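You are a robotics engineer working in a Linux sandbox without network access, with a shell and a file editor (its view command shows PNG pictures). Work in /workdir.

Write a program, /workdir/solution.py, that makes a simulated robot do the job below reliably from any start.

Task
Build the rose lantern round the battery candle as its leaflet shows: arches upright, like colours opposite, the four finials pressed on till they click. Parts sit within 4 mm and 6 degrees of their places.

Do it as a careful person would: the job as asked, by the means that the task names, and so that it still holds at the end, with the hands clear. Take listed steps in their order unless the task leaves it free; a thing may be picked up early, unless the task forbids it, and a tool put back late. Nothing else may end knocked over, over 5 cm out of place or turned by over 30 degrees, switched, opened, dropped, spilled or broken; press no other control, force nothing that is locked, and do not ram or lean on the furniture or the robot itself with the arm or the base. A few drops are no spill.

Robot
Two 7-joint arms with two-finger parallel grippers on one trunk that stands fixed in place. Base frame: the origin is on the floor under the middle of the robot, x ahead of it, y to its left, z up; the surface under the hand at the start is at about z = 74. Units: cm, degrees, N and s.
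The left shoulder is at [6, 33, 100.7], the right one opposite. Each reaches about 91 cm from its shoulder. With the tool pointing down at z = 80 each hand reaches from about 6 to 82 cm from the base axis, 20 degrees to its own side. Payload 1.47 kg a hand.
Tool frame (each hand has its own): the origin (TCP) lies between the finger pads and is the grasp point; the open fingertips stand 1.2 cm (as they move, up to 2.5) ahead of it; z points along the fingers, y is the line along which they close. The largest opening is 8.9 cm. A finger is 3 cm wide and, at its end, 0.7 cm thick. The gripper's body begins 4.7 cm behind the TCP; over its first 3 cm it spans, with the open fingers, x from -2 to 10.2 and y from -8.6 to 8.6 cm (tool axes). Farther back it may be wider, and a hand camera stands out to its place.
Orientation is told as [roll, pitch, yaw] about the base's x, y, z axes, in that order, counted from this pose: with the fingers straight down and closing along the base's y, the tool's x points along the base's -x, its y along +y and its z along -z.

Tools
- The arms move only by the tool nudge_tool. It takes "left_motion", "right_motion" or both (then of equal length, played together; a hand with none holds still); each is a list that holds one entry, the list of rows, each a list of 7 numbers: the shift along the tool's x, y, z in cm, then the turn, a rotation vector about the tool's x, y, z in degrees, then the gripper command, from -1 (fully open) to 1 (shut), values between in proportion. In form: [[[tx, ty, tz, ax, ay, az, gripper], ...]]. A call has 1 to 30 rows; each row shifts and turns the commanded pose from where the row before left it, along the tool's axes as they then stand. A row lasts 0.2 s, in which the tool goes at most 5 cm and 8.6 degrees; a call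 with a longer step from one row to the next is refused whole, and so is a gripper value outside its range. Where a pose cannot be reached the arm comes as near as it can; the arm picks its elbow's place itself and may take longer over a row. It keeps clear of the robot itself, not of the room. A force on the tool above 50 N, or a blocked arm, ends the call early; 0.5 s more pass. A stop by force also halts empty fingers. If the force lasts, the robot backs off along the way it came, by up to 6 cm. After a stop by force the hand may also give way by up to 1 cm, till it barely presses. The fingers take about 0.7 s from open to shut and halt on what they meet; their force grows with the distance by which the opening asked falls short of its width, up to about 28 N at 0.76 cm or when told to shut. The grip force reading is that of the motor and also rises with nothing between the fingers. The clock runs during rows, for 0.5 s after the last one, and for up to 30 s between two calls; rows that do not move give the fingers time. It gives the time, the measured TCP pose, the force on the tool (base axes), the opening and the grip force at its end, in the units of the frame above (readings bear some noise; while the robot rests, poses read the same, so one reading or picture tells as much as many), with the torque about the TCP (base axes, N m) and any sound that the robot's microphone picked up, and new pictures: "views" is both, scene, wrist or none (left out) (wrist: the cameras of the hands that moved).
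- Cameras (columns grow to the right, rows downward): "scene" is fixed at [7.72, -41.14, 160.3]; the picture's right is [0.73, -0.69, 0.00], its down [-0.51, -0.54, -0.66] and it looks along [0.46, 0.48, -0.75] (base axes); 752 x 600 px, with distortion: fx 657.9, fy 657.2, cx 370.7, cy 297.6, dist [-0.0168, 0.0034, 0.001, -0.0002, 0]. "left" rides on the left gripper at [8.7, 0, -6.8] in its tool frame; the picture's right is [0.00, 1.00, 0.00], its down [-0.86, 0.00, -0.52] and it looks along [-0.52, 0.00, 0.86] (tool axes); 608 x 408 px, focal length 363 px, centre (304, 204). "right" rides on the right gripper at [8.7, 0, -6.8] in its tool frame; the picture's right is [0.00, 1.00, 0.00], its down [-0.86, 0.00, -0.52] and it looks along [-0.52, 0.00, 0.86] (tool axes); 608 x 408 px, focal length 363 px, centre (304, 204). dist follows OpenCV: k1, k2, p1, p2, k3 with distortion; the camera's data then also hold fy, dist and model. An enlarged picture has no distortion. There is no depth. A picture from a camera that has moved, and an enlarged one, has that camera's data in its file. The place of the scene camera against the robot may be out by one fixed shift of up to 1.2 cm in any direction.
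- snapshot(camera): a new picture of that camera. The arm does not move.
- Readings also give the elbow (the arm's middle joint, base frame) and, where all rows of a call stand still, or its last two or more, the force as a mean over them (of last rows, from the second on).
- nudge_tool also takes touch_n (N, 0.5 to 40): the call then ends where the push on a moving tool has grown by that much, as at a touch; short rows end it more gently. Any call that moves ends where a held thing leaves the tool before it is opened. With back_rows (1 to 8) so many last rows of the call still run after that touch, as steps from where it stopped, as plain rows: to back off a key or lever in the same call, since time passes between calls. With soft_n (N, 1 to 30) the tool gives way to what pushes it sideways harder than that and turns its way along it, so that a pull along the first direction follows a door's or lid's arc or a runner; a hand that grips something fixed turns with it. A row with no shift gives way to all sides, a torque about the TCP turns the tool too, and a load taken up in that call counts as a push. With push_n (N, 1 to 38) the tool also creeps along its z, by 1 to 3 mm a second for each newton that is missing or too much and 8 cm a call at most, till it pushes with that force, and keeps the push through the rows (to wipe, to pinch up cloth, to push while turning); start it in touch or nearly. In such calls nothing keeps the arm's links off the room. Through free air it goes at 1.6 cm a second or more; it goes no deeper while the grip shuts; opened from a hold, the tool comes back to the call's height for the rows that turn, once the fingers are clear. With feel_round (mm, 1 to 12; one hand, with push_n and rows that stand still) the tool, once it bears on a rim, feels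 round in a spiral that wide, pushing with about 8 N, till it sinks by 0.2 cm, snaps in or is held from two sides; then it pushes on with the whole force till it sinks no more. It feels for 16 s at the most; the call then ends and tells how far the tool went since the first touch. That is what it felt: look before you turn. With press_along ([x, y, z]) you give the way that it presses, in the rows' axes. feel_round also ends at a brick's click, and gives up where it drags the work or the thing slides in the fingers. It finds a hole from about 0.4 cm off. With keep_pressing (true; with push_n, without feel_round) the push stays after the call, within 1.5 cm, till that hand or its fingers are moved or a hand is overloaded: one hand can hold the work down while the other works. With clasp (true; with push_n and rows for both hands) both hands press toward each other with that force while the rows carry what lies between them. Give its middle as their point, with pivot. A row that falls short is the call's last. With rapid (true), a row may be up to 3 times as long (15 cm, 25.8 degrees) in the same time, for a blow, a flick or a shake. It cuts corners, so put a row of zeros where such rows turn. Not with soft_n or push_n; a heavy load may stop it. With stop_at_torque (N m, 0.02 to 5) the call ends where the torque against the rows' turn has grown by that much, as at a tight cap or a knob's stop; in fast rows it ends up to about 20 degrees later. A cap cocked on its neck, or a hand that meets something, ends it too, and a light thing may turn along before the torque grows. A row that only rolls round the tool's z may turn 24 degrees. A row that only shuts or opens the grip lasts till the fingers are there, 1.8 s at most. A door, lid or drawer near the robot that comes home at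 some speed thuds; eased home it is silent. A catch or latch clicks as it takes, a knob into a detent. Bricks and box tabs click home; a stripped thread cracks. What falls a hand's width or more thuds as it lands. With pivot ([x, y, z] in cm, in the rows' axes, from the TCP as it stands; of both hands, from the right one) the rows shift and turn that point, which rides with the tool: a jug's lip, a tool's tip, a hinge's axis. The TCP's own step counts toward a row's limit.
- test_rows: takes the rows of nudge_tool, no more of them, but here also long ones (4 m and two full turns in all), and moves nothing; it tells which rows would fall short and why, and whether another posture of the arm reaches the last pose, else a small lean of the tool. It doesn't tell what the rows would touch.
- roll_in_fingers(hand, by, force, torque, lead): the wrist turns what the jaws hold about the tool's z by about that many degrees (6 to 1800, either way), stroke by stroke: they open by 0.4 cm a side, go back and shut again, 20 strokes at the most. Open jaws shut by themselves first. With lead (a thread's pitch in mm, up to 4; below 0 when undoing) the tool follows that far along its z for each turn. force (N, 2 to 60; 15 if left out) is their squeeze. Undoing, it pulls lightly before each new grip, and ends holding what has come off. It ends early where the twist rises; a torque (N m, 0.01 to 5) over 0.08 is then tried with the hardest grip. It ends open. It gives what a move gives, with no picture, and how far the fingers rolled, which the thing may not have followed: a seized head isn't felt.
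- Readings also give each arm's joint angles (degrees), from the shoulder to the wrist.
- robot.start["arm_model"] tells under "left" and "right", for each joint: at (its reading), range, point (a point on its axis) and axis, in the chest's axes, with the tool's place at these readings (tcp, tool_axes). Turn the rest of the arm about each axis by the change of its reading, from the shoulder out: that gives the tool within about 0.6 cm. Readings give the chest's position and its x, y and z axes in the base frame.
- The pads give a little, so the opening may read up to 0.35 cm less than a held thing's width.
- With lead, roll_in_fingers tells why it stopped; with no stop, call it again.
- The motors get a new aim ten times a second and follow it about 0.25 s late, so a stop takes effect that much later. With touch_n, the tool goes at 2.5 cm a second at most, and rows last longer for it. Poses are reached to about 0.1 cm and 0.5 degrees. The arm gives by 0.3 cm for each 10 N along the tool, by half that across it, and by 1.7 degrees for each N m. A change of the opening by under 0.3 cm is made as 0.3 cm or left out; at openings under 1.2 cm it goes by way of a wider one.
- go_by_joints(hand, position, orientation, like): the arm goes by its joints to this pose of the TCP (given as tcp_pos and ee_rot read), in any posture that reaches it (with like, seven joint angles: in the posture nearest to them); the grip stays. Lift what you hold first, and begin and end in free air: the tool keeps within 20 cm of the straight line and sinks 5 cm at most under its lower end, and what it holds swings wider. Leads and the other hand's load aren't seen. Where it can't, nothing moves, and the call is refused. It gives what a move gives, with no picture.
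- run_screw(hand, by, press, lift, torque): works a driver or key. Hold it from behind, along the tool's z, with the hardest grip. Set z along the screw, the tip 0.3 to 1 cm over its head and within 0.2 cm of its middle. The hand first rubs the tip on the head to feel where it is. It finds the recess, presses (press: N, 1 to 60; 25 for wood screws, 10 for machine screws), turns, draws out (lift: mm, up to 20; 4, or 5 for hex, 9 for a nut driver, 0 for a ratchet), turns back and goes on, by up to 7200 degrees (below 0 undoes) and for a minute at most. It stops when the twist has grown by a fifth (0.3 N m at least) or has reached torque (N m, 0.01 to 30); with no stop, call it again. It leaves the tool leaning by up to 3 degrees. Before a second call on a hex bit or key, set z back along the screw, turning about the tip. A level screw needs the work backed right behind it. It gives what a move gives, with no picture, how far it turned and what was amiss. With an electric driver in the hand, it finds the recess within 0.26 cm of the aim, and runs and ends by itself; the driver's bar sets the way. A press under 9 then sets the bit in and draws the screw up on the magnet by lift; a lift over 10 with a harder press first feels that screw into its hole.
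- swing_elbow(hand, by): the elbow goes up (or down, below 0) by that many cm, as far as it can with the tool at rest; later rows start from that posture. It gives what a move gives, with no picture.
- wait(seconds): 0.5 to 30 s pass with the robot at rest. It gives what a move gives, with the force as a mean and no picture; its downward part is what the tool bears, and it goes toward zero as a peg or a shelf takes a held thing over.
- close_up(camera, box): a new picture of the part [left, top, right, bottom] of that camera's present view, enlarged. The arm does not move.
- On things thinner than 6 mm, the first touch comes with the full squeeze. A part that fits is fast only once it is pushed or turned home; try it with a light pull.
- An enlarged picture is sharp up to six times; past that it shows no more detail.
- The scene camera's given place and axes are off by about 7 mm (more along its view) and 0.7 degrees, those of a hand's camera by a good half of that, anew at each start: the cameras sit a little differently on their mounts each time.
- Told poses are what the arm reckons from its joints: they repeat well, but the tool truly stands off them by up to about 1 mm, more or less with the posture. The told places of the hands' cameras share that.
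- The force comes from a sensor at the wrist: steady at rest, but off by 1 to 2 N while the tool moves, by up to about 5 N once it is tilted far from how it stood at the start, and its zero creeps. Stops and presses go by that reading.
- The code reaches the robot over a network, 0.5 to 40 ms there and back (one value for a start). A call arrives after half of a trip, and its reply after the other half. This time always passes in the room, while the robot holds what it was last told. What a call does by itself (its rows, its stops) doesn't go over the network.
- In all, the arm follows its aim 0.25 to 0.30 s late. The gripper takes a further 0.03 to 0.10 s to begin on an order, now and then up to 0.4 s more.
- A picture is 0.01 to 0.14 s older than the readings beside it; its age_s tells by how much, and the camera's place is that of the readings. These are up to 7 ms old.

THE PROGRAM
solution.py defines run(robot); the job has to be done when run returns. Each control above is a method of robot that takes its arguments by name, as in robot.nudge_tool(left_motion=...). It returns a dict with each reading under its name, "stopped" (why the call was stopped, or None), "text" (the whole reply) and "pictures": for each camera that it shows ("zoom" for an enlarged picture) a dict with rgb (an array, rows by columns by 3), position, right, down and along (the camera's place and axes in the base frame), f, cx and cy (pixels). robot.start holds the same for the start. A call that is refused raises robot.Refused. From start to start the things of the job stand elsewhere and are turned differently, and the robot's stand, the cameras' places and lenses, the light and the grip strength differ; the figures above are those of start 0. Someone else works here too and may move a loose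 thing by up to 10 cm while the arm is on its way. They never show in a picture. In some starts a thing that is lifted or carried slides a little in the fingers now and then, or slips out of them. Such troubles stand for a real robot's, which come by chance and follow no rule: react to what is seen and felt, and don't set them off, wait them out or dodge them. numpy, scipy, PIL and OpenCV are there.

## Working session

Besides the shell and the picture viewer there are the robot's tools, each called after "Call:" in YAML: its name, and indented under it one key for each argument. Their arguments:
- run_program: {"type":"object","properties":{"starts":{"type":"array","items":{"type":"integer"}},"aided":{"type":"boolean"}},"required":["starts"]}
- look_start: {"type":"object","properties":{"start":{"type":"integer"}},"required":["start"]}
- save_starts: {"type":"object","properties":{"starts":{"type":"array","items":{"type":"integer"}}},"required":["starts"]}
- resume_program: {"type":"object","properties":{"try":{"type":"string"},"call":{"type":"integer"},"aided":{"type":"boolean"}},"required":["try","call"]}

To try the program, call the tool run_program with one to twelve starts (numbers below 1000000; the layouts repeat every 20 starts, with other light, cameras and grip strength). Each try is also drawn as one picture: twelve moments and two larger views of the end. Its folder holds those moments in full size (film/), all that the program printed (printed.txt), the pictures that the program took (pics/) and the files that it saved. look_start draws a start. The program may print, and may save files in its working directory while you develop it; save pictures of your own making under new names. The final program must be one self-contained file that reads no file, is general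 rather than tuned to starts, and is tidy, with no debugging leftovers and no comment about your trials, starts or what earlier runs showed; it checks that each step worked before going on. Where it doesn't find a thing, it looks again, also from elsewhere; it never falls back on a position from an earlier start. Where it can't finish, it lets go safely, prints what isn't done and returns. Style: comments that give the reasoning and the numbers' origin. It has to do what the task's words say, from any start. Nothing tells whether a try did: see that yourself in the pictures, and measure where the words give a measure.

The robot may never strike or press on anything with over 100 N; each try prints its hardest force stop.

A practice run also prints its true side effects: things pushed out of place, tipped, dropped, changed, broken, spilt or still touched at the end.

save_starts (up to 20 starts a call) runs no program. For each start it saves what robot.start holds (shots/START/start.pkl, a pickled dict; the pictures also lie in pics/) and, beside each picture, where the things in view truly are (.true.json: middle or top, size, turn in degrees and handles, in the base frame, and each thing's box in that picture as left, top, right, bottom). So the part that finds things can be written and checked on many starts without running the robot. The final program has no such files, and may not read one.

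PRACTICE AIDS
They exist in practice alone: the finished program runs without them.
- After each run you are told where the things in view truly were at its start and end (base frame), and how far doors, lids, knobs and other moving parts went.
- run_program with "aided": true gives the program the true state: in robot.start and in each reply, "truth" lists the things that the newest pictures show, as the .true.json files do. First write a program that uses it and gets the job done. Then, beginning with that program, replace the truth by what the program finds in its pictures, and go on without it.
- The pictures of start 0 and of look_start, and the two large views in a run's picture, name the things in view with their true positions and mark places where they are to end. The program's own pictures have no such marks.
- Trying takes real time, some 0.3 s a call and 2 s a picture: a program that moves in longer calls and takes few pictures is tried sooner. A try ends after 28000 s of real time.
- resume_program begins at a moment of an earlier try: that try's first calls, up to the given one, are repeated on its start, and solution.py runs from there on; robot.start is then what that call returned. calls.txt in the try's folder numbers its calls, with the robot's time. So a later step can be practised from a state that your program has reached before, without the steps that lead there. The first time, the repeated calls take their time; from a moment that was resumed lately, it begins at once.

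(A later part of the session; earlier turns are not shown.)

```bash
cd /workdir && cat src/c_shapes.py; cat src/f_cell.py
```

```text
# ---------------------------------------------------------------- the parts

class Shape:
    """A kind of part: the edges and turned profiles that show in pictures, and the boxes that it fills."""

    def __init__(self, colour, grip, turns):
        self.colour, self.grip = colour, grip       # grip: its width between the fingers
        self.turns = np.arange(0, 360, turns)       # turns about its z that leave it alike
        self.lines, self.brims, self.lathes, self.boxes, self.solid = np.zeros((0, 6)), [], [], [], []
        self.spots = []    # (colour, weight, points): where it has that colour or, with a weight below 0, hasn't

    def line(self, a, b, step=0.4, faces=None):
        """With the normals of two faces, a line shows only as part of the outline; with one, when that is in view."""
        way = np.subtract(b, a, dtype=float)
        length = np.linalg.norm(way)
        u = np.linspace(0.1, length - 0.1, max(2, int(length / step) + 1))[:, None]    # corners are left out
        line = np.hstack([a + u * unit(way), 0 * u + unit(way)])
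        if faces:
            self.brims.append((line, faces))
        else:
            self.lines = np.vstack([self.lines, line])

    def square(self, middle, half, step=0.4):
        corners = middle + CORNERS * half / 4.5
        for a, b in zip(corners, np.roll(corners, 1, 0)):
            self.line(a, b, step)

    def ring(self, middle, radius, count):
        a = np.arange(count) * 2 * np.pi / count
        out = np.c_[np.cos(a), np.sin(a), 0 * a]
        self.lines = np.vstack([self.lines, np.hstack([middle + radius * out, np.cross(Z, out)])])

    def box(self, low, high, solid=True):
        """Only solid boxes hide things; the others merely bound something round."""
        self.boxes.append((Pose(np.add(low, high) / 2), np.subtract(high, low) / 2))
        if solid:
            self.solid.append(self.boxes[-1])

    def edges(self, eye):
        """Points and directions [n, 6] of the edges and outlines as seen from there (own frame)."""
        found = [self.lines]
        for line, faces in self.brims:
            facing = np.dot(faces, unit(eye - line[0, :3]))
            if facing[0] > 0.3 if len(faces) == 1 else facing.prod() < 0:
                found.append(line)
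        a = np.arange(40) * 2 * np.pi / 40
        round_ = np.c_[np.cos(a), np.sin(a), 0 * a]
        for profile in self.lathes:    # (radius, height) from the bottom up
            normals = unit(np.diff(profile, axis=0)[:, ::-1] * [1, -1])
            for p, q, n in zip(profile, profile[1:], normals):
                # A cone's outline lies where its normal is square to the line of sight.
                sight = eye - p[1] * Z
                c = (n[0] * p[0] - n[1] * sight[2]) / (n[0] * np.hypot(*sight[:2]) + 1e-9)
                count = int(np.linalg.norm(q - p) / 0.14)
                for side in (-1, 1) if abs(c) < 1 and count else ():
                    out = turn(Z, heading(sight) + side * np.degrees(np.arccos(c)))[:, 0]
                    r, z = (p + (q - p) * (np.arange(count)[:, None] + 0.5) / count).T
                    way = unit((q - p)[0] * out + (q - p)[1] * Z)
                    found.append(np.hstack([np.outer(r, out) + np.outer(z, Z), np.tile(way, (count, 1))]))
            for p, n, m in zip(profile[1:], normals, normals[1:]):
                # A convex rim is an outline where one of its faces turns away; a sharp one shows anyway.
                points = p[0] * round_ + p[1] * Z
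                facing = [((k[0] * round_ + k[1] * Z) * (eye - points)).sum(1) > 0 for k in (n, m)]
                shown = facing[0] | facing[1] if n @ m < 0.3 else facing[0] ^ facing[1]
                if n[0] * m[1] > n[1] * m[0]:
                    found.append(np.hstack([points, np.cross(Z, round_)])[shown])
        return np.vstack(found)

    def corners(self):
        return np.vstack([pose.at(SIGNS * half) for pose, half in self.boxes])

    def middle(self):
        return (self.corners().min(0) + self.corners().max(0)) / 2

    def balls_at(self, pose):
        balls = []
        for box, half in self.boxes:
            radius = min(half.min(), 0.9)
            spans = [np.linspace(radius - h, h - radius, int(np.ceil((h - radius) / 0.6)) + 1) for h in half]
            balls += [[*(pose @ box).at(p), radius] for p in itertools.product(*spans)]
        return np.array(balls)


def circle(radius, step=15):
    return np.array([turn(Z, a)[:, 0] * radius for a in range(0, 360, step)])


def grid(xs, ys, zs):
    return np.array(list(itertools.product(xs, ys, zs)), float)


def make_shapes():
    """Origins lie in the middle of the underside (the plinth's in its top), z up, y along the grip."""
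    plinth = Shape("dark", 13, 90)
    plinth.box([-6.5, -6.5, -PLINTH_HIGH], [6.5, 6.5, 0])
    plinth.square(0 * Z, 6.5)
    plinth.square(-PLINTH_HIGH * Z, 6.5, 0.8)
    plinth.ring(0 * Z, 2.01, 24)

    crown = Shape("dark", CROWN_BAR, 90)
    for z in (0, CROWN_THICK):
        crown.square(z * Z, 6, 0.4 if z else 0.8)
        crown.square(z * Z, 6 - CROWN_BAR, 0.4 if z else 0.8)
    for s in (-1, 1):
        middle = s * (6 - CROWN_BAR / 2)
        crown.box([middle - CROWN_BAR / 2, -6, 0], [middle + CROWN_BAR / 2, 6, CROWN_THICK])
        crown.box([-6, middle - CROWN_BAR / 2, 0], [6, middle + CROWN_BAR / 2, CROWN_THICK])
    for corner in CORNERS:
        plinth.square(corner, 0.835, 0.3)
        for z in (0, CROWN_THICK):
            crown.ring(corner + z * Z, 0.38, 12)
    spots = grid(*[(-5.6, -3.7, -1.8, 0, 1.8, 3.7, 5.6)] * 2, [CROWN_THICK / 2])
    window = np.abs(spots).max(1) < 3
    crown.spots = [("dark", 1, spots[~window]), ("dark", -1, spots[window])]

    post, h = Shape("wood", POST_WIDE, 90), POST_WIDE / 2
    post.box([-h, -h, 0], [h, h, POST_SHOULDER])
    post.box([-0.32, -0.32, POST_SHOULDER], [0.32, 0.32, POST_LONG], solid=False)
    post.square(0.08 * Z, h, 0.15)
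    post.lathes.append(np.array([(0.32, POST_SHOULDER), (0.32, POST_LONG - 0.4), (0.11, POST_LONG), (0, POST_LONG)]))
    post.spots = [("wood", 1, grid((-0.6, 0.6), (-0.6, 0.6), np.linspace(0.2, POST_SHOULDER - 0.2, 8))),
                  ("wood", 2, grid([0], [0], (12.2, 12.6, 13)))]
    for R in (turn(Z, a) for a in post.turns):
        post.line(R @ [h, h, 0.1], R @ [h, h, POST_SHOULDER], 0.5)
        for s in (-1, 1):    # the groove's lips, and the shoulder beside them
            post.line(R @ [h, s * 0.18, POST_FOOT], R @ [h, s * 0.18, POST_SHOULDER], 1.0)
            post.line(R @ [h, s * 0.18, POST_SHOULDER], R @ [h, s * h, POST_SHOULDER], 0.2)

    panels, w, t = [Shape("red", PANEL_THICK, 180), Shape("green", PANEL_THICK, 180)], PANEL_WIDE / 2, PANEL_THICK / 2
    for panel in panels:
        panel.box([-w, -t, 0], [w, t, PANEL_HIGH])
        corners = np.array([[-w, 0, 0], [w, 0, 0], [w, 0, PANEL_HIGH], [-w, 0, PANEL_HIGH]])
        for (a, b), face in itertools.product(zip(corners, np.roll(corners, 1, 0)), (Y, -Y)):
            panel.line(a + t * face, b + t * face, 0.3, (face, np.cross(unit(b - a), Y)))
        # The window is 5.2 cm wide and starts 1.25 cm up; its round arch is centred 6.15 cm up, by the big rose.
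        window = np.vstack([circle(2.6, 30)[:7, [0, 2, 1]] + 6.15 * Z, [[-2.6, 0, 1.25], [2.6, 0, 1.25]]])
        for (a, b), face in itertools.product(zip(window, np.roll(window, 1, 0)), (Y, -Y)):
            panel.line(a + t * face, b + t * face, 0.7, (face,))
        spots = grid((-3.7, -3, -2.1, -0.7, 0.7, 2.1, 3, 3.7), [0], (0.3, 0.9, 1.7, 3, 4.4, 5.7, 7, 8.3, 9.1, 9.6))
        arch = np.hypot(spots[:, 0], np.maximum(spots[:, 2] - 6.15, 0))
        glass = (arch < 2.6) & (spots[:, 2] > 1.25)
        panel.spots = [(panel.colour, 1, spots[~glass]), ("red", 1, grid((-0.6, 0.6), [0], (5.4, 6.6))),
                       (panel.colour, -0.6, spots[glass & (np.linalg.norm(spots - 6 * Z, axis=1) > 1.5)])]

    candle, r = Shape("wax", CANDLE_WIDE, 30), CANDLE_WIDE / 2
    candle.box([-r, -r, 0], [r, r, CANDLE_BODY], solid=False)
    candle.box([-0.4, -0.4, CANDLE_BODY], [0.4, 0.4, CANDLE_HIGH])    # the flame
    candle.solid += [(upright(CANDLE_BODY / 2 * Z, a), np.array([0.9 * r, 0.38 * r, CANDLE_BODY / 2]))
                     for a in range(0, 180, 45)]
    candle.lathes.append(np.array([(0, 0), (r - 0.1, 0), (r, 0.1), (r, CANDLE_BODY - 0.1), (r - 0.1, CANDLE_BODY),
                                   (0, CANDLE_BODY)]))
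    candle.ring(CANDLE_BODY * Z, 1.6, 28)
    candle.spots = [("pale", 1, np.vstack([circle(r - 0.2, 30) + z * Z for z in (0.2, CANDLE_BODY - 0.2)])),
                    ("brass", 2, grid([0], [0], (2.6, 3, 3.4)))]

    finial, r = Shape("brass", FINIAL_WIDE, 30), FINIAL_WIDE / 2
    finial.box([-r, -r, 0], [r, r, FINIAL_LONG], solid=False)
    finial.solid.append((Pose(Z), np.array([0.5, 0.5, 1.0])))
    finial.lathes.append(np.array([(0, 0), (0.75, 0), (r, 0.1), (r, 1.1), (0.7, 1.4), (r, 1.8), (0.6, 2.3),
                                   (0, FINIAL_LONG)]))
    finial.spots = [("gold", 1, np.vstack([circle(0.7, 60) + z * Z for z in (0.15, 1, 1.8)] + [2.3 * Z]))]
    return plinth, candle, post, *panels, crown, finial


PLINTH, CANDLE, POST, RED, GREEN, CROWN, FINIAL = make_shapes()
PANELS, RACKED, ROUND = (RED, GREEN), (POST, RED, GREEN), (CANDLE, FINIAL)
NAMES = {PLINTH: "plinth", CANDLE: "candle", POST: "post", RED: "red panel", GREEN: "green panel", CROWN: "crown",
         FINIAL: "finial"}
LOOKS = {PLINTH: ["dark"], CANDLE: ["pale", "brass", "gold", "wood"], POST: ["wood", "brass", "gold"], CROWN: ["dark"],
         RED: ["red", "dark", "pale"], GREEN: ["green", "red", "dark", "pale"], FINIAL: ["gold", "brass", "wood"]}


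class Part:
    """One part and where it is believed to be. Unless that is sure, it needs a close look before it is touched."""

    def __init__(self, shape, pose, sure=True):
        self.shape, self.pose, self.sure, self.name = shape, pose, sure, NAMES[shape]

    def boxes(self, solid=False):
        return [(self.pose @ box, half) for box, half in (self.shape.solid if solid else self.shape.boxes)]

    def corners(self):
        return self.pose.at(self.shape.corners())

    @property
    def middle(self):
        return self.pose.at(self.shape.middle)


def lean(pose):
    return float(np.degrees(np.arccos(np.clip(pose.R[2, 2], -1, 1))))


def stands(pose):
    return lean(pose) < 35


def lying(shape, ground):
    """A long part on its side, its middle over the ground pose, pointing along that pose's x."""
    R = turn(Y, 90) @ turn(Z, 90 * (shape in PANELS))
    return ground @ Pose([-shape.middle[2], 0, -(shape.corners() @ R[2]).min()], R)


def alike(shape, pose):
    """The poses in which the part looks the same; a round one on its side keeps the underside that its grips assume."""
    return [pose] if shape in ROUND and not stands(pose) else [pose @ upright(0 * Z, a) for a in shape.turns]


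def plainest(shape, pose):
    """Of the poses that look the same, the one nearest to standing or to what `lying` gives."""
    if shape is CROWN:
        return pose if pose.R[2, 2] > 0 else pose @ Pose(CROWN_THICK * Z, turn(X, 180))
    top_side = lying(shape, Pose(0 * Z)).R[2]
    poses = [pose @ upright(0 * Z, a) for a in (range(360) if shape in ROUND else shape.turns)]
    return pose if stands(pose) else max(poses, key=lambda pose: pose.R[2] @ top_side)


# ---------------------------------------------------------------- what stands where

KIT = {CANDLE: 1, POST: 4, RED: 2, GREEN: 2, CROWN: 1, FINIAL: 4}
TABLE_BOX = (Pose([60, 0, TABLE - TOUCHABLE - 10]), np.array([42, 120, 10.0]))
SHELF_BOX = (Pose([100, 0, 140]), np.array([22, 120, 20.0]))

SHOULDER = POST_SHOULDER - SOCKET_DEEP    # the crown's seat, over the plinth's top
SIDES = [Pose(R @ (4.5 * Y), R) for R in (turn(Z, a) for a in (0, 90, 180, 270))]
PLACES = {CANDLE: [Pose(-RECESS_DEEP * Z)],
          POST: [Pose(corner - SOCKET_DEEP * Z) for corner in CORNERS],
          RED: SIDES,
          GREEN: SIDES,
          CROWN: [Pose(SHOULDER * Z)],
          FINIAL: [Pose(corner + (SHOULDER + CROWN_THICK) * Z) for corner in CORNERS]}


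def opposite(pairs):
    """Whether, of these (part, place), the panels of one colour and only those face each other."""
    panels = [(part.shape, slot.p) for part, slot in pairs if part.shape in PANELS]
    return all((a is b) == (flat_distance(p, -q) < 1) for (a, p), (b, q) in itertools.combinations(panels, 2))


class Cell:
    """The robot and what it knows of the table."""

    def __init__(self, robot):
        self.robot, self.reply, self.clicks = robot, robot.start, 0
        self.hands = []
        self.hands += [Hand(self, "left"), Hand(self, "right")]
        self.scenery, self.floors, self.rails, self.bare = UNSEEN, [], [], None
        self.plinth, self.rack_at = None, None
        self.loose, self.mounted = [], {}    # mounted: each part's place in the plinth's frame

    def note(self, reply):
        self.reply = reply
        self.clicks += any(sound in str(reply.get("heard")) for sound in ("snap", "click"))
        return reply

    def lantern(self):
        return [self.plinth, *self.mounted] if self.plinth else []

    def parts(self, but=None):
        return [part for part in self.lantern() + self.loose if part is not but]

    def obstacles(self, but=None):
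        """The rails' boxes cover both ways that they may run; for a part within them, touch has to tell."""
        among = but and clearance(np.r_[but.middle[:2], TABLE, 0][None], self.rails) < 0
        return [TABLE_BOX, SHELF_BOX, *self.scenery, *self.rails * (not among),
                *(box for part in self.parts(but) for box in part.boxes())]

    def floor_at(self, p, near=TABLE):
        """Of the level tops under and over a spot, the one nearest to that height."""
        boxes = self.floors + self.rails + [box for part in self.lantern() for box in part.boxes() if box[1].min() > 0.35]
        tops = [pose.p[2] + half[2] for pose, half in boxes if (np.abs(pose.inverse().at(p)) < half)[:2].all()]
        return min(tops, key=lambda z: abs(z - near), default=TABLE)

    def open_places(self, shape):
        taken = [slot for part, slot in self.mounted.items() if PLACES[part.shape] is PLACES[shape]]
        return [slot for slot in PLACES[shape] if all(flat_distance(slot.p, other.p) > 1 for other in taken)]

    def seats(self, part):
        """Every pose in the plinth's frame that the part may take."""
        return [seat for slot in self.open_places(part.shape) for seat in alike(part.shape, slot)
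                if opposite([(part, slot), *self.mounted.items()])]

    def seat_of(self, part):
        """The seat that the part is in, or None. A finial may still sit high on its pin."""
        for seat in self.seats(part):
            off = (self.plinth.pose @ seat).inverse() @ part.pose
            if flat_distance(off.p, 0) < 0.6 and abs(off.p[2]) < (0.9 if part.shape is FINIAL else 0.35) \
                    and (lean(off) if part.shape in ROUND else angle_of(off.R)) < 6:
                return seat
        return None

    def level_pose(self, part):
        """The exact standing or lying pose on a known floor that the part's pose amounts to; None if it is propped up."""
        pose, middle, low = part.pose, part.middle, part.corners()[:, 2].min()
        floor = self.floor_at(middle, low)
        if stands(pose):    # by its top, which is what gets gripped
            level = upright(np.r_[(2 * middle - pose.p)[:2], floor], pose.yaw)
        else:
            level = lying(part.shape, upright(np.r_[middle[:2], floor], heading(pose.R[:, 2])))
        return level if angle_of(pose.R.T @ level.R) < 5 and abs((level.p - pose.p)[2]) < 0.5 else None

    def resting(self, part):
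        """The freedom of a part at rest. On a floor it can only slide and turn; a panel leans by 2 degrees in its slot."""
        level = self.level_pose(part)
        if not level:
            return any_way(part, 0.12)
        part.pose = level
        if not stands(level):
            return Freedom([part], [0.3, 0.3, 0.03], [0.1, 0.4, 5], upright(part.middle, heading(level.R[:, 2])))
        swing = [2 if part.shape in PANELS else 0.3, 0.3, 0.01 if part.shape in ROUND else 5]
        return Freedom([part], [0.3, 0.3, 0.03], swing, Pose(2 * part.middle - level.p, level.R))

    def put_lantern(self, pose):
        self.plinth.pose = upright(np.r_[pose.p[:2], TABLE + PLINTH_HIGH], pose.yaw)
        for part, slot in self.mounted.items():
            part.pose = self.plinth.pose @ slot

    def lantern_freedom(self, rise=0.08):
        """The lantern stands level on the table; it only seems to rise and lean by what an arm is off its reading."""
        self.put_lantern(self.plinth.pose)
        return Freedom(self.lantern(), [0.2, 0.2, rise], [0.15, 0.15, 1.0])

    def begin(self):
        """Both hands go up, back from the leaflet, and into the posture that the plans assume."""
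        for hand in self.hands:
            hand.go(hand.aim.at_height(max(hand.aim.p[2], 104)), 3)
            hand.go(Pose([min(hand.aim.p[0], 40), hand.aim.p[1], 106], hand.aim.R), 3)
        for hand in sorted(self.hands, key=lambda hand: -abs(hand.aim.p[1])):
            hand.rest()

    def look_round(self, round_):
        """Pictures from each empty hand, 40 cm over the table. Later rounds look from other places, and at the near edge."""
        views, (dx, dy) = [], [(0, 0), (2, 5), (-2, -6), (3, -3)][round_ % 4]
        strip = GROUND[(np.abs(GROUND[..., 0] - 38) < 6) & (np.abs(GROUND[..., 1]) < 30)][::7] + TABLE * Z
        for hand in self.hands:
            if hand.load:
                continue
            hand.other.rest()
            hand.grip(FULL_OPEN)
            own = []
            for x, y, yaw, tilt in ((51, 3, -25, 33), (58, 25, 0, 40), (46, 29, 0, 27), (41, 12, -15, 25))[:3 + (round_ > 0)]:
                hand.travel(Pose([x + dx, (y + dy) * hand.sign, 104], tool_axes(180 + yaw * hand.sign, tilt)))
                own.append(hand.look())
            # The strip along the table's near edge is mostly bare: its colour tells the camera's cast and gain.
            table = [sample(view.rgb, view.pixels(strip)[None])[0][view.shows(strip)] for view in own]
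            hand.balance = np.array([135, 150, 150]) / np.median(np.vstack(table), 0)
            views += own
        keep_to_table(views)
        return views

    def calibrate(self, hand):
        """Finds how the camera sits on its mount: only the right answer shows the plinth in one place from all sides."""
        hand.other.rest()
        self.put_lantern(self.plinth.pose)
        p, views = self.plinth.pose.p, []
        outward = heading(p - hand.arm.shoulder)
        for yaw, tilt, away in ((0, 35, 17), (75, 12, 12), (115, 25, 19), (-115, 25, 19), (-75, 12, 12), (0, 5, 11)):
            # Nearest to the wished view among those in reach and clear of things; the plinth shows between the fingers.
            choices = [(more + 2 * far, Pose(p - (away + far) * R[:, 2] - 2 * R[:, 0], R))
                       for more in (0, 10, 20, 30) for far in (0, 3, 6, 10)
                       for R in [tool_axes(outward + 180 + yaw * (1 - more / 50), tilt + more * (tilt < 30))]]
            tools = [tool for _, tool in choices]
            cost = effort(hand, tools, hand.balls() + [0, 0, 0, 1.5], 0, self.obstacles()) + [c / 10 for c, _ in choices]
            with contextlib.suppress(NoWay):
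                hand.travel_to_best(tools, cost)
                views.append(hand.look(self.plinth.corners()))
        if len(views) < 3:
            raise NoWay(f"the {hand.side} hand can't get round the plinth")
        poses = []
        for view in views:    # each on its own first, since the mount may be out by more than the edges' spacing
            part = Part(PLINTH, self.plinth.pose)
            if fit([view], [Freedom([part], [0.6, 0.6, 0.2], [0.4, 0.4, 2])], self.loose, reach=1.5)[part] < 0.5:
                raise Trouble("the plinth isn't where it was")
            poses.append(part.pose)
        # In each view, mount and plinth together must account for the offset seen.
        A = np.vstack([np.hstack([view.camera.R, -np.eye(3, 2)]) for view in views])
        b = np.concatenate([self.plinth.pose.p - pose.p for pose in poses])
        x = np.linalg.solve(A.T @ A + np.diag([0.02] * 3 + [0.001] * 2), A.T @ b)
        hand.mount[:3] += x[:3]
        self.plinth.pose = upright(self.plinth.pose.p + np.r_[x[3:], 0], poses[0].yaw)
        share = fit(views, [self.lantern_freedom(0.01)], self.loose, reach=0.3, calibrate=True)[self.plinth]
        if share < 0.7:
            raise Trouble(f"the {hand.side} camera's views of the plinth don't agree")
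        hand.calibrated = True

    def verified(self, views, freedom, reach=1.2):
        """Fits parts that move as one in the three views that show them best; gives the share of their edges found."""
        first, corners = freedom.parts[0], freedom.parts[0].corners()
        best = sorted(views, key=lambda v: flat_distance(v.camera.p, corners.mean(0)) / 60 - v.shows(corners).mean())[:3]
        for view in best:
            view.slack[:] = 0
        return fit(best, [freedom], self.parts(first), reach=reach, slack=0.08)[freedom]

    def find_plinth(self, views):
        """By the plinth's top or, once that is covered, by the crown's; what is mounted tells which way round."""
        crown = [slot for part, slot in self.mounted.items() if part.shape is CROWN]
        top = TABLE + PLINTH_HIGH
        poses = find_squares(views, top + crown[0].p[2] + CROWN_THICK, 6, True) if crown \
            else find_squares(views, top, 6.5, None if self.mounted else False)
        before, best = self.plinth, (0.4, None)
        self.plinth = None
        for pose in poses[:3] + ([before.pose] if before else []):
            for turned in alike(PLINTH, pose.at_height(top)) if self.mounted else [pose]:
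                parts = [Part(PLINTH, turned)] + [Part(part.shape, turned @ slot) for part, slot in self.mounted.items()]
                share = self.verified(views, Freedom(parts, [0.5, 0.5, 0.05], [0.1, 0.1, 3]))
                if before:
                    share += 0.03 * np.cos(np.radians(turned.yaw - before.pose.yaw))
                best = max(best, (share, parts[0].pose), key=lambda entry: entry[0])
        self.plinth = before
        if best[1] is None:
            raise Trouble("the plinth isn't to be seen")
        self.plinth = before or Part(PLINTH, None)
        self.put_lantern(best[1])

    def missing(self, shape):
        return KIT[shape] - sum(part.shape is shape for part in self.parts())

    def find_loose(self, views):
        """Of each kind, the likeliest parts that stand as they do in the rack or the tray; gives the doubtful ones."""
        finders = {POST: (find_posts, [0.7, 0.7, 12], 0.55),
                   RED: (lambda views: find_panels(views, "red"), [2, 0.5, 3], 0.45),
                   GREEN: (lambda views: find_panels(views, "green"), [2, 0.5, 3], 0.45),
                   CROWN: (find_crowns, [0.5, 0.5, 3], 0.55),
                   CANDLE: (find_candles, [0.3, 0.3, 1], 0.55)}
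        first, before, self.loose, shares = self.bare is None, [part for part in self.loose if part.sure], [], {}
        for shape, (finder, swing, least) in finders.items():
            poses = finder(views) + [part.pose for part in before if part.shape is shape] if self.missing(shape) else []
            found = [Part(shape, pose) for pose in poses if self.in_the_open(pose.p) and lean(pose) < LEANING]
            shares.update({part: self.verified(views, Freedom([part], [0.4, 0.4, 0.15], swing)) for part in found})
            for part in sorted(found, key=lambda part: -shares[part]):
                # At a new place after a mishap, it may only look like one that stands there.
                part.sure = first or shares[part] > 0.8 or any(
                    other.shape is shape and flat_distance(other.middle, part.middle) < 1 for other in before)
                if shares[part] > least and part.sure and self.missing(shape) and all(
                        flat_distance(part.middle, other.middle) > 1.5 for other in self.loose):
                    self.loose.append(part)
            if shape is GREEN:
                if first and len(self.loose) < 3:
                    raise Trouble("the rack isn't to be seen")
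                self.rack_at = np.mean([part.pose.p for part in self.loose], 0) if first else self.rack_at
                self.scenery, self.floors = find_scenery(views, self.rack_at)
        for part in self.loose:
            if part.shape is CROWN and self.floor_at(part.pose.p) > TABLE and abs(part.pose.p[2] - TABLE - RAIL_TOP) < 0.4:
                self.rails = [(part.pose.at_height(TABLE), np.array([*half, RAIL_TOP])) for half in ((3.3, 6.4), (6.4, 3.3))]
            part.sure = bool(self.level_pose(part))
        flames = [part.pose.p for part in self.parts() if part.shape is CANDLE]
        spots = [pose.p for pose in find_finials(views)
                 if self.in_the_open(pose.p) and all(flat_distance(pose.p, p) > 2 for p in flames)]
        self.loose += [Part(FINIAL, upright(np.r_[p[:2], self.floor_at(p)]), False) for p in spots[:self.missing(FINIAL)]]
        return [part for part in shares if part not in self.loose or not part.sure]

    def find_stray(self, views, shape, near=None, guesses=()):
        """The likeliest part of that kind that no known one accounts for, however it lies; or None."""
        evidence = Evidence(views, shape, self.parts(), self.scenery)
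        seats = [self.plinth.pose @ slot for slot in self.open_places(shape)]
        best = (0.7, None)    # its share of edges found and its colours' merit, together
        for pose in evidence.likeliest([*guesses, *seats, *evidence.poses(near)]):
            part = Part(shape, plainest(shape, pose), False)
            merit = self.verified(views, any_way(part, 0.3), 0.8) + evidence.merit(part.pose)
            part.pose = plainest(shape, part.pose)
            best = max(best, (merit, part), key=lambda entry: entry[0])
        return best[1]

    def in_the_open(self, p):
        """Not a mounted part, nor a picture on the leaflet or the rose on the shirt."""
        if self.mounted and np.abs(self.plinth.pose.inverse().at(p)[:2]).max() < 6.5:
            return False
        tall = [(pose, half) for pose, half in self.scenery if half[2] > 3 and self.scenery is not UNSEEN]
        return all(clearance(np.r_[p[:2], z, 0][None], tall) > 0 for z in TABLE + np.arange(1, 26, 3))
```

```bash
cd /workdir && cat dev/rep.py dev/lg.py dev/hook.py tmp/head.py; python dev/lg.py 035_start63 76 145
```

```text
"""rep.py RUN n [n...]: replays recorded fits with the present code and draws them -> tmp/a.png"""
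from off import *
import pickle
BY={v:k for k,v in NAMES.items()}
def load(run):
    run=sorted(glob.glob('/workdir/runs/%s*'%run))[0]
    rec=pickle.load(open(run+'/rec.pkl','rb'))
    calls=[l.split() for l in open(run+'/calls.txt') if l[0].isdigit()]
    ns=[int(c[0]) for c in calls if c[3] in('snapshot','close_up')]
    files=sorted(f for f in glob.glob(run+'/pics/*.png') if not f.split('/')[-1].startswith('000_'))
    files.sort(key=lambda f:int(f.split('/')[-1].split('_')[0]))
    rec['files']=dict(zip(ns[::-1],files[::-1])); return rec
def setup(rec,r):
    hands={}; views=[]
    for v in r['views']:
        h=hands.setdefault(v['side'],FH(v['side'])); h.mount=v['mount'].copy(); h.balance=v['balance']
        w=mkview(pic(rec['files'][v['n']]),h); w.hands=[(Pose(*p),s) for p,s in v['hands']]; w.slack=v['slack'].copy(); views.append(w)
    fr=[]
    for f in r['free']:
        F=Freedom([Part(BY[n],Pose(*p)) for n,p in f['parts']],[1,1,1],[1,1,1],Pose(*f['frame'])); F.sigma=f['sigma'].copy(); fr.append(F)
    return views,fr,[Part(BY[n],Pose(*p)) for n,p in r['others']]
def replay(rec,r,scale=1,say=True):
    views,fr,others=setup(rec,r); out=fit(views,fr,others,**r['kw'])
    if say: print('[%d]'%r['n'],' | '.join('%s %s %s %s'%(f.parts[0].name,'/'.join('%d'%(100*out[p]) for p in f.parts),f.moved[:3].round(2),np.degrees(f.moved[3:]).round(1)) for f in fr))
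    return [draw(v,[p for p in out if isinstance(p,Part)],others,scale) for v in views]
if __name__=='__main__':
    np.set_printoptions(suppress=True)
    rec=load(sys.argv[1]); a=sys.argv[2:]; scale=1
    if a and a[0].startswith('x'): scale=float(a.pop(0)[1:])
    ims=[im for r in rec['fits'] if str(r['n']) in a or not a for im in replay(rec,r,scale)]
    h,w=np.max([i.shape[:2] for i in ims],0); ims=[np.pad(i,((0,h-i.shape[0]),(0,w-i.shape[1]),(0,0))) for i in ims]
    sheet(ims,min(len(ims),2 if len(ims)<5 or scale>1 else 3))
"""lg.py RUN [from [to]]: compact log"""
import sys,glob,re
f=glob.glob('/workdir/runs/%s/log.txt'%sys.argv[1])[0]; a=int(sys.argv[2]) if len(sys.argv)>2 else 0; b=int(sys.argv[3]) if len(sys.argv)>3 else 1e9; n=0
for l in open(f):
    m=re.search(r'\[(\d+)\]',l[:12]); n=int(m[1]) if m else n
    if a<=n<=b and 'TOUCH' not in l:
        l=re.sub(r' +',' ',l.strip()).replace('[ ','[').replace(' ]',']').replace('-0. ','0 ').replace('-0.]','0]').replace('0. ','0 ').replace('0.]','0]')
        l=re.sub(r'(?<![\d])0\.(\d)',r'.\1',l); print(l[:230])


# ======== DEV ONLY ========
import pickle as _pk, traceback as _tb, base64 as _b64, zlib as _zl, time as _time
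import sys
_N=[0]; _SUM=[]; _LOG=open('log.txt','w'); _print=print
def print(*a):
    _print(*a,file=_LOG); _LOG.flush(); t=' '.join(map(str,a))
    if t.startswith(('Not done','Traceback','Done')): _print('[%d] %s'%(_N[0],t[-500:]))
class _Rec:
    def __init__(s,r):
        s._r=r; s.start=dict(r.start); s.Refused=r.Refused
        if _STATE: s.start['arm_model']=_STATE['arm_model']; _N[0]=_STATE['call']
    def __getattr__(s,n):
        def f(**kw):
            _N[0]+=1
            try: o=getattr(s._r,n)(**kw)
            except s._r.Refused as e:
                print('   [%d] REFUSED'%_N[0],n,e); raise
            if o.get('truth'): _TRUTH[0]=o['truth']
            if n=='test_rows' and 'every row' not in o['text']: print('   [%d] test:'%_N[0],o['text'][:400].split('(',1)[-1][:90].replace('\n',' | '))
            extra={a:b for a,b in o.items() if not a.startswith(('left_','right_','chest','time_s','text','pictures','truth','stopped','every row','left joints','right joints'))}
            if n not in('test_rows','snapshot','close_up') and (o['stopped'] or extra): print("   [%d]"%_N[0],n,(o["stopped"] or "").replace("the force on the tool changed by as much as was asked; the commanded pose now lies on the row's line, as far along as the tool got","TOUCH"),extra or "")
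            return o
        return f
def trace(hand,goal):
    print('   [%d] at'%_N[0],(hand.pose.p-goal.p).round(2),'rot',np.degrees(to_rotvec(hand.pose.R@goal.R.T)).round(1),'F',hand.reading('ft_force'),'w',hand.opening)
_vi=View.__init__
def _vinit(s,*a):
    _vi(s,*a); s.n=_N[0]
View.__init__=_vinit
_fit=fit; _FITS=[]
def _pp(p): return (p.p.copy(),p.R.copy())
def fit(views,freedoms,others=(),**kw):
    parts=[p for f in freedoms for p in f.parts]; before={p:p.pose for p in parts}
    rec=dict(n=_N[0],kw=kw,views=[dict(n=v.n,side=v.hand.side,mount=v.hand.mount.copy(),balance=v.hand.balance,slack=v.slack.copy(),hands=[(_pp(p),h) for p,h in v.hands]) for v in views],
        free=[dict(parts=[(p.name,_pp(p.pose)) for p in f.parts],frame=_pp(f.frame),sigma=f.sigma) for f in freedoms],others=[(p.name,_pp(p.pose)) for p in others if p not in parts])
    out=_fit(views,freedoms,others,**kw)
    if not _QUIET[0] or kw.get('calibrate'):
        _FITS.append(rec)
        print('   [%d] fit'%_N[0],' | '.join('%s %s %s %s'%(f.parts[0].name,'/'.join('%d'%(100*out[p]) for p in f.parts),f.moved[:3].round(2),np.degrees(f.moved[3:]).round(1)) for f in freedoms))
    return out
_QUIET=[0]
def _wrap(cls,name,quiet=False,before=None,after=None):
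    f=getattr(cls,name)
    def g(s,*a,**k):
        if before: before(s,*a)
        _QUIET[0]+=quiet
        try: r=f(s,*a,**k)
        except Trouble as e:
            if not hasattr(e,'said'): e.said=1; print('   [%d] trouble in %s: %s'%(_N[0],name,e))
            raise
        finally: _QUIET[0]-=quiet
        if after: after(s,r,*a)
        return r
    setattr(cls,name,g)
def _ps(p): return '%s%s(%.1f,%.1f,%.1f|%s)'%(p.name.split()[0],'' if p.sure else '?',*p.middle,'%d'%p.pose.yaw if lean(p.pose)<4 else 'L%d h%d'%(lean(p.pose),heading(p.pose.R[:,2])))
def _save(s,*a):
    st=dict(call=_N[0],chest={k:s.robot.start[k] for k in('chest position','chest axes')},arm_model=s.robot.start['arm_model'],hands=[dict(aim=_pp(h.aim),asked=h.asked,mount=h.mount,balance=h.balance) for h in s.hands],scenery=[(_pp(p),h) for p,h in s.scenery],floors=[(_pp(p),h) for p,h in s.floors],rails=[(_pp(p),h) for p,h in s.rails],
      bare=(s.bare*255).astype(np.uint8),plinth=_pp(s.plinth.pose),rack_at=s.rack_at,loose=[(p.name,_pp(p.pose)) for p in s.loose],sure=[p.sure for p in s.loose],mounted=[(p.name,_pp(p.pose),_pp(t)) for p,t in s.mounted.items()])
    if not any(h.load for h in s.hands): _STATES[_N[0]]=_b64.b64encode(_zl.compress(_pk.dumps(st)))
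    print('== [%d] t=%s add %s'%(_N[0],s.reply.get('time_s'),NAMES[a[0]]))
_STATES={}
def _restore(s):
    st=_STATE; by={v:k for k,v in NAMES.items()}
    for h,d in zip(s.hands,st['hands']): h.aim=Pose(*d['aim']); h.asked=d['asked']; h.mount=d['mount']; h.balance=d['balance']; h.calibrated=True
    s.scenery=[(Pose(*p),h) for p,h in st['scenery']]; s.floors=[(Pose(*p),h) for p,h in st['floors']]; s.rails=[(Pose(*p),h) for p,h in st['rails']]; s.bare=st['bare']/np.float32(255)
    s.plinth=Part(PLINTH,Pose(*st['plinth'])); s.rack_at=st['rack_at']; s.loose=[Part(by[n],Pose(*p),u) for (n,p),u in zip(st['loose'],st.get('sure',[n!='finial' for n,_ in st['loose']]))]
    s.mounted={Part(by[n],Pose(*p)):Pose(*t) for n,p,t in st['mounted']}
_wrap(Cell,'find_loose',True)
_wrap(Builder,'survey',after=lambda s,r,*a:print('   [%d] found'%_N[0],_ps(s.plinth),' '.join(_ps(p) for p in s.loose)))
_wrap(Cell,'find_plinth',True)
_wrap(Cell,'calibrate',True,after=lambda s,r,h:print('   mount',h.side,h.mount[:3].round(2),np.degrees(h.mount[3:]).round(2),s.plinth.pose.p.round(2)))
_wrap(Builder,'add',before=_save)
_wrap(Handler,'pick',before=lambda s,h,p,pose,g:print('   pick',h.side,_ps(p),'tool yaw %d tilt %d'%((pose@g.pose).yaw,np.degrees(np.arcsin((pose@g.pose).R[2,0]))),[k+str(G[p.shape].index(g)) for k,G in (('S',STANDING_GRIPS),('R',RAISING_GRIPS),('C',CARRYING_GRIPS)) if g in G[p.shape]][0]))
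_wrap(Handler,'mount'); _wrap(Handler,'set_down'); _wrap(Builder,'fetch')
_wrap(Handler,'count_in',before=lambda s,p,seat:print('   mounted',p.name,((s.plinth.pose@seat).inverse()@p.pose).p.round(2),'lean %.1f'%lean(p.pose)))
_wrap(Handler,'drag',before=lambda s,p,w:print('   [%d] DRAG'%_N[0],_ps(p),w.round(1))); _wrap(Handler,'push',before=lambda s,p,w:print('   [%d] PUSH'%_N[0],_ps(p),w[0].round(1))); _wrap(Handler,'poise',after=lambda s,r,*a:print('   poised',r[0].side,r[1].p.round(1),'yaw %d tilt %d'%(r[1].yaw,np.degrees(np.arcsin(r[1].R[2,0]))),r[2].round(1))); _wrap(Handler,'press_top',before=lambda s,p:print('   [%d] PRESSTOP'%_N[0],_ps(p)))
_TRUTH=[[]]
def _true(p):
    T=[t for t in _TRUTH[0] if all(w in t['name'] for w in p.name.split()) and 'centre' in t and 'rack' not in t['name']]
    if not T: return ''
    t=min(T,key=lambda t:np.linalg.norm(t['centre']-p.middle)); return 'true err %s tilt %s'%((p.middle-t['centre']).round(2),t.get('tilt'))
_wrap(Handler,'examine',after=lambda s,r,p:print('   [%d] examined'%_N[0],_ps(p),_true(p)))
_STRAYS=[]
_fs=Cell.find_stray
def _find_stray(s,views,shape,near=None,guesses=()):
    _STRAYS.append(dict(n=_N[0],shape=NAMES[shape],near=near,guesses=[_pp(g) for g in guesses],truth=_TRUTH[0],plinth=_pp(s.plinth.pose),mounted=[(p.name,_pp(t)) for p,t in s.mounted.items()],loose=[(p.name,_pp(p.pose)) for p in s.loose],scenery=[(_pp(p),h) for p,h in s.scenery],floors=[(_pp(p),h) for p,h in s.floors],
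        views=[dict(n=v.n,side=v.hand.side,mount=v.hand.mount.copy(),balance=v.hand.balance,slack=v.slack.copy(),hands=[(_pp(p),h) for p,h in v.hands]) for v in views]))
    _QUIET[0]+=1; _MER.clear()
    try: r=_fs(s,views,shape,near,guesses)
    finally: _QUIET[0]-=1
    print('   [%d] stray'%_N[0],NAMES[shape],r and _ps(r),' '.join('%d+%d'%(100*a,100*b) for a,b in _MER),r and _true(r) or ''); return r
Cell.find_stray=_find_stray
_MER=[]; _ver=Cell.verified; _mer=Evidence.merit
def _verified(s,*a): r=_ver(s,*a); _MER.append([r,None]); return r
def _merit(s,p):
    r=_mer(s,p)
    if _MER and _MER[-1][1] is None: _MER[-1][1]=r
    return r
Cell.verified=_verified; Evidence.merit=_merit
def _post(h,r,g,*a):
    q=np.degrees(h.arm.solve([g])[0][0]); d=h.reading('joint angles')
    if np.abs(q-d).max()>25: print('   [%d] posture'%_N[0],h.side,g.p.round(),d.round(),'plan',q.round())
_wrap(Hand,'travel',after=_post)
_FAILS=[]
_trv=Hand.travel
def _travel(h,goal):
    try: return _trv(h,goal)
    except Dropped: raise
    except Trouble as e:
        print('   noway',h.side,h.aim.p.round(1),'->',goal.p.round(1),'yaw %d tilt %d'%(goal.yaw,np.degrees(np.arcsin(goal.R[2,0]))),h.reading('joint angles').round(),np.degrees(h.arm.solve([goal])[0][0]).round())
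        _FAILS.append(dict(n=_N[0],side=h.side,aim=_pp(h.aim),goal=_pp(goal),reply={k:v for k,v in h.cell.reply.items() if k!='pictures'},boxes=[(_pp(p),b) for p,b in h.cell.obstacles()],balls=h.balls(),start={k:v for k,v in h.robot.start.items() if k!='pictures'}))
        raise
Hand.travel=_travel
_STATE=None
#STATE
_prep=Builder.survey
if _STATE: Builder.survey=lambda s,r: _prep(s,r) if r else _restore(s)
_run=run
def run(robot):
    np.set_printoptions(suppress=True,linewidth=200)
    t0=_time.process_time()
    try: _run(_Rec(robot))
    except Exception: print(_tb.format_exc())
    finally:
        print('cpu %.0f s'%(_time.process_time()-t0))
        with open('rec.pkl','wb') as f: _pk.dump(dict(fits=_FITS,states=_STATES,fails=_FAILS,strays=_STRAYS),f)

import collections
_bo=Builder.bring_on; _HEAD=[2]
def _bring(s,part):
    global fit
    if _HEAD[0] and part.shape is FINIAL and 80<lean(part.pose)<100 and abs(part.pose.p[2]-74.85)<.15 and not hasattr(part,'flipped'):
        _HEAD[0]-=1; part.flipped=1; print('   FORCED flip')
        part.pose=plainest(FINIAL, part.pose@Pose(FINIAL_LONG*Z,turn(X,180)))
        f=fit; fit=lambda *a,**k: collections.defaultdict(lambda:1)
        C=CARRYING_GRIPS[FINIAL]; CARRYING_GRIPS[FINIAL]=C[-1:]
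        try: return _bo(s,part)
        finally: fit=f; CARRYING_GRIPS[FINIAL]=C
    return _bo(s,part)
Builder.bring_on=_bring
[76] at [.04 -.03 -.07] rot [0 -.5 0] F [-.3 0 -.6] w 3.15
[77] at [.05 -.04 -.06] rot [0 -.5 0] F [0 .2 -.5] w 1.6
[81] fit plinth 95/50 [-.12 .08 -.02] [-.1 0 -.1] | post 82 [0 -.04 .02] [-.3 .7 0]
[81] fit plinth 95/50 [-.12 .07 -.03] [-.1 0 -.1] | post 86 [-.14 -.04 .04] [-.2 1.7 0]
[83] fit plinth 97/42 [0 .02 -.02] [-.1 .1 -.1] | post 75 [-.02 -.01 0] [0 -.2 0]
[83] fit plinth 97/45 [-.01 .03 -.02] [-.1 .1 -.1] | post 79 [.04 -.01 .38] [-.1 -1.9 0]
[83] fit plinth 97/42 [-.01 .03 -.02] [-.1 .1 -.1] | post 79 [-.09 -.01 -.29] [0 -1.3 0]
[83] fit plinth 97/42 [0 .03 -.02] [-.1 .1 -.1] | post 54 [-.02 0 .09] [0 -1.2 0]
[83] fit plinth 97/42 [0 .03 -.02] [-.1 .1 -.1] | post 52 [.03 0 .18] [0 -1.9 0]
[85] at [.05 -.07 2.09] rot [.2 -.2 .2] F [-.1 -.3 .1] w 1.6
[89] fit plinth 97/44 [.01 -.02 -.01] [0 .1 .1] | post 87 [-.02 0 0] [.1 -1.8 .1]
[92] fit plinth 97/54 [0 .01 -.02] [0 .1 0] | post 88 [.01 0 .01] [.1 -.3 0]
[95] at [-.03 0 .5] rot [-.2 0 0] F [-.4 -.2 -.3] w 1.6
[99] fit plinth 96/51 [.01 0 0] [0 .1 0] | post 90 [.01 0 .02] [0 -.1 .1]
[101] at [.08 -.05 1.95] rot [.3 -.1 0] F [-.4 -.5 -.8] w 1.6
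[102] trouble in mount: the post doesn't go in
Looking again: the post doesn't go in.
[114] found plinth(57.7,-3.4,75.2|72) post(70.2,11.2,81.3|-4) post(55.2,12.4,81.3|-4) post(60.2,11.9,81.3|-5) red(66.3,21.5,79.3|85) red(56.3,22.3,79.5|85) green(71.3,21.1,79.6|85) green(61.3,21.9,79.5|85) crown(67.1,-21.8,75.6|0)
== [114] t=200.5 add post
[118] fit plinth 96/34 [-.16 .13 0] [0 0 -.2] | post 80 [.03 0 .02] [-.1 1.2 0]
[118] fit plinth 96/34 [-.16 .1 -.01] [0 0 -.2] | post 86 [-.21 0 -.17] [0 3.7 0]
[120] fit plinth 96/35 [-.01 .02 -.04] [-.1 0 .1] | post 79 [-.01 -.03 0] [0 0 0]
[120] fit plinth 96/35 [-.01 .03 -.04] [-.1 0 .1] | post 80 [-.14 -.02 .01] [0 .8 0]
[120] fit plinth 96/35 [-.01 .03 -.04] [-.1 0 .1] | post 76 [-.06 -.03 -.22] [0 -1.3 0]
[120] fit plinth 96/35 [0 .02 -.04] [-.1 0 .1] | post 55 [-.17 -.02 -.21] [0 .8 0]
[120] fit plinth 96/35 [0 .02 -.04] [-.1 0 .1] | post 61 [-.16 -.02 -.43] [.1 .4 0]
[122] at [.15 -.09 2.14] rot [.1 -.1 -.1] F [-.6 0 .3] w 1.6
[126] fit plinth 97/74 [.01 -.03 -.03] [-.1 .1 0] | post 84 [-.03 0 -.01] [.1 -2.2 0]
[126] fit plinth 97/73 [.01 -.01 -.03] [0 .1 0] | post 88 [-.02 0 .49] [.1 -2.4 .1]
[129] fit plinth 96/74 [-.01 .01 -.04] [0 .1 .1] | post 82 [.01 0 -.01] [.1 -.3 0]
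[129] fit plinth 97/74 [0 -.01 -.02] [0 .1 0] | post 84 [.04 0 .46] [.1 -.3 .1]
[129] fit plinth 97/73 [0 0 -.03] [0 .1 0] | post 84 [.07 0 -.31] [.1 -.3 .1]
[129] fit plinth 97/74 [0 .01 -.03] [0 .1 .1] | post 65 [.06 0 -.27] [.1 -.4 .1]
[129] fit plinth 96/74 [0 .01 -.04] [0 .1 .1] | post 73 [.05 0 -.52] [.1 -.4 0]
[132] at [.04 0 .59] rot [-.1 -.2 -.1] F [-.4 -.2 -.1] w 1.6
[136] fit plinth 96/73 [.03 0 .01] [0 .1 0] | post 90 [.03 .02 .04] [-.1 -.6 .1]
[138] at [-.03 -.02 1.88] rot [0 -.1 .3] F [-.4 -.7 -.8] w 1.6
[140] at [.04 .02 .51] rot [.2 .2 -.1] F [-.1 .2 .2] w 1.6
[141] trouble in mount: the post doesn't go in
Looking again: the post doesn't go in.
```

```bash
cd /workdir && python dev/lg.py 035_start63 145 185; python dev/rep.py 035_start63 81 89 99 136; sed -n 70,105p runs/035_start63/calls.txt | cut -c1-200
```

```text
[152] found plinth(57.7,-3.3,75.2|73) post(70.2,11.2,81.3|-4) post(55.2,12.4,81.3|-4) post(60.2,11.9,81.3|-5) red(66.3,21.5,79.3|85) red(56.3,22.3,79.5|85) green(71.3,21.1,79.6|85) green(61.3,21.9,79.5|85) crown(67.1,-21.8,75.6|0)
== [152] t=273.6 add post
[156] fit plinth 96/52 [-.17 .18 -.01] [-.1 0 -.2] | post 78 [.08 -.01 .09] [0 1.1 0]
[156] fit plinth 95/52 [-.17 .12 -.03] [-.1 0 -.2] | post 77 [-.02 -.01 .26] [0 1.7 0]
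[156] fit plinth 95/52 [-.17 .12 -.03] [-.1 0 -.2] | post 77 [0 -.01 -.09] [.1 .5 0]
[156] fit plinth 95/52 [-.16 .13 -.03] [-.1 0 -.2] | post 67 [.13 0 -.19] [.1 -2. 0]
[156] fit plinth 95/52 [-.17 .12 -.03] [-.1 0 -.2] | post 67 [0 -.01 -.23] [-.1 -2.7 0]
[158] fit plinth 97/51 [.01 -.02 -.01] [-.1 .1 0] | post 76 [-.01 0 .01] [0 0 0]
[158] fit plinth 97/51 [.01 -.02 -.01] [-.1 .1 -.1] | post 76 [-.16 0 .15] [0 .5 0]
[158] fit plinth 97/51 [.01 -.02 -.02] [-.1 0 -.1] | post 75 [-.15 0 -.19] [0 -.6 0]
[158] fit plinth 97/51 [.02 -.02 -.02] [-.1 .1 -.1] | post 63 [-.15 0 -.18] [.1 .2 0]
[158] fit plinth 97/51 [.02 -.02 -.02] [-.1 0 -.1] | post 62 [-.15 .01 -.37] [.1 .2 0]
[160] at [.09 -.08 2.12] rot [0 -.3 -.1] F [-.3 -.2 -.1] w 1.6
[164] fit plinth 97/45 [.01 -.05 0] [0 0 0] | post 78 [-.05 .01 .04] [0 -1.6 0]
[164] fit plinth 97/46 [.01 -.02 -.02] [0 .1 0] | post 88 [-.05 .01 .49] [0 -2.3 0]
[167] fit plinth 96/45 [.01 -.01 -.03] [-.1 .1 0] | post 88 [0 0 0] [0 0 .1]
[170] at [.01 -.04 .09] rot [.1 -.1 -.2] F [0 .3 -.1] w 1.6
[173] fit plinth 97/36 [-.02 .01 -.04] [-.1 .1 .1] | post 96 [-.03 .01 .01] [-.1 .4 .1]
mounted post [-.05 -.01 .01] lean .4
== [173] t=313.2 add post
pick left post(70.2,11.2,81.3|-4) tool yaw -184 tilt 0 S0
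[177] fit post 94 [.08 -.01 -.01] [0 0 -.9]
[178] at [-.06 0 -.13] rot [.1 .1 -.1] F [-.6 0 -.5] w 3.19
[179] at [-.07 0 -.12] rot [.1 .1 0] F [-.5 -.2 .1] w 1.6
[183] fit plinth 92/68/75 [-.05 -.02 0] [-.1 0 .1] | post 93 [-.02 -.01 -.01] [-.1 .1 0]
[185] fit plinth 93/63/87 [.02 -.02 0] [-.2 0 0] | post 90 [-.01 -.02 -.01] [-.1 .2 0]
[81] plinth 95/50 [-0.12  0.08 -0.02] [-0.1  0.  -0.1] | post 82 [ 0.   -0.04  0.02] [-0.3  0.7  0. ]
[81] plinth 95/50 [-0.12  0.07 -0.03] [-0.1  0.  -0.1] | post 86 [-0.14 -0.04  0.04] [-0.2  1.7 -0. ]
[89] plinth 97/44 [ 0.01 -0.02 -0.01] [-0.   0.1  0.1] | post 87 [-0.02  0.    0.  ] [ 0.1 -1.8  0.1]
[99] plinth 96/51 [ 0.01 -0.    0.  ] [-0.   0.1  0. ] | post 90 [ 0.01 -0.    0.02] [ 0.  -0.1  0.1]
[136] plinth 96/73 [0.03 0.   0.01] [-0.   0.1  0. ] | post 90 [0.03 0.02 0.04] [-0.1 -0.6  0.1]
70 131.3 s nudge_tool
71 133.6 s go_by_joints
72 134.8 s nudge_tool
73 138.2 s go_by_joints
74 139.7 s nudge_tool
75 139.7 s close_up
76 145.0 s nudge_tool
77 146.2 s nudge_tool
78 147.9 s nudge_tool
79 149.6 s nudge_tool
80 151.1 s nudge_tool
81 151.2 s close_up
82 153.1 s nudge_tool
83 153.1 s close_up
84 154.8 s nudge_tool
85 156.9 s nudge_tool
86 157.7 s nudge_tool
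87 161.0 s go_by_joints
88 161.1 s close_up
89 161.1 s close_up
90 162.3 s nudge_tool
91 162.3 s close_up
92 162.4 s close_up
93 163.8 s nudge_tool
94 167.4 s nudge_tool
95 170.5 s nudge_tool
96 171.8 s nudge_tool
97 172.9 s nudge_tool
98 173.0 s close_up
99 173.0 s close_up
100 174.5 s nudge_tool
101 176.7 s nudge_tool
102 177.7 s nudge_tool
103 184.3 s nudge_tool
104 187.5 s go_by_joints
105 190.4 s go_by_joints
```

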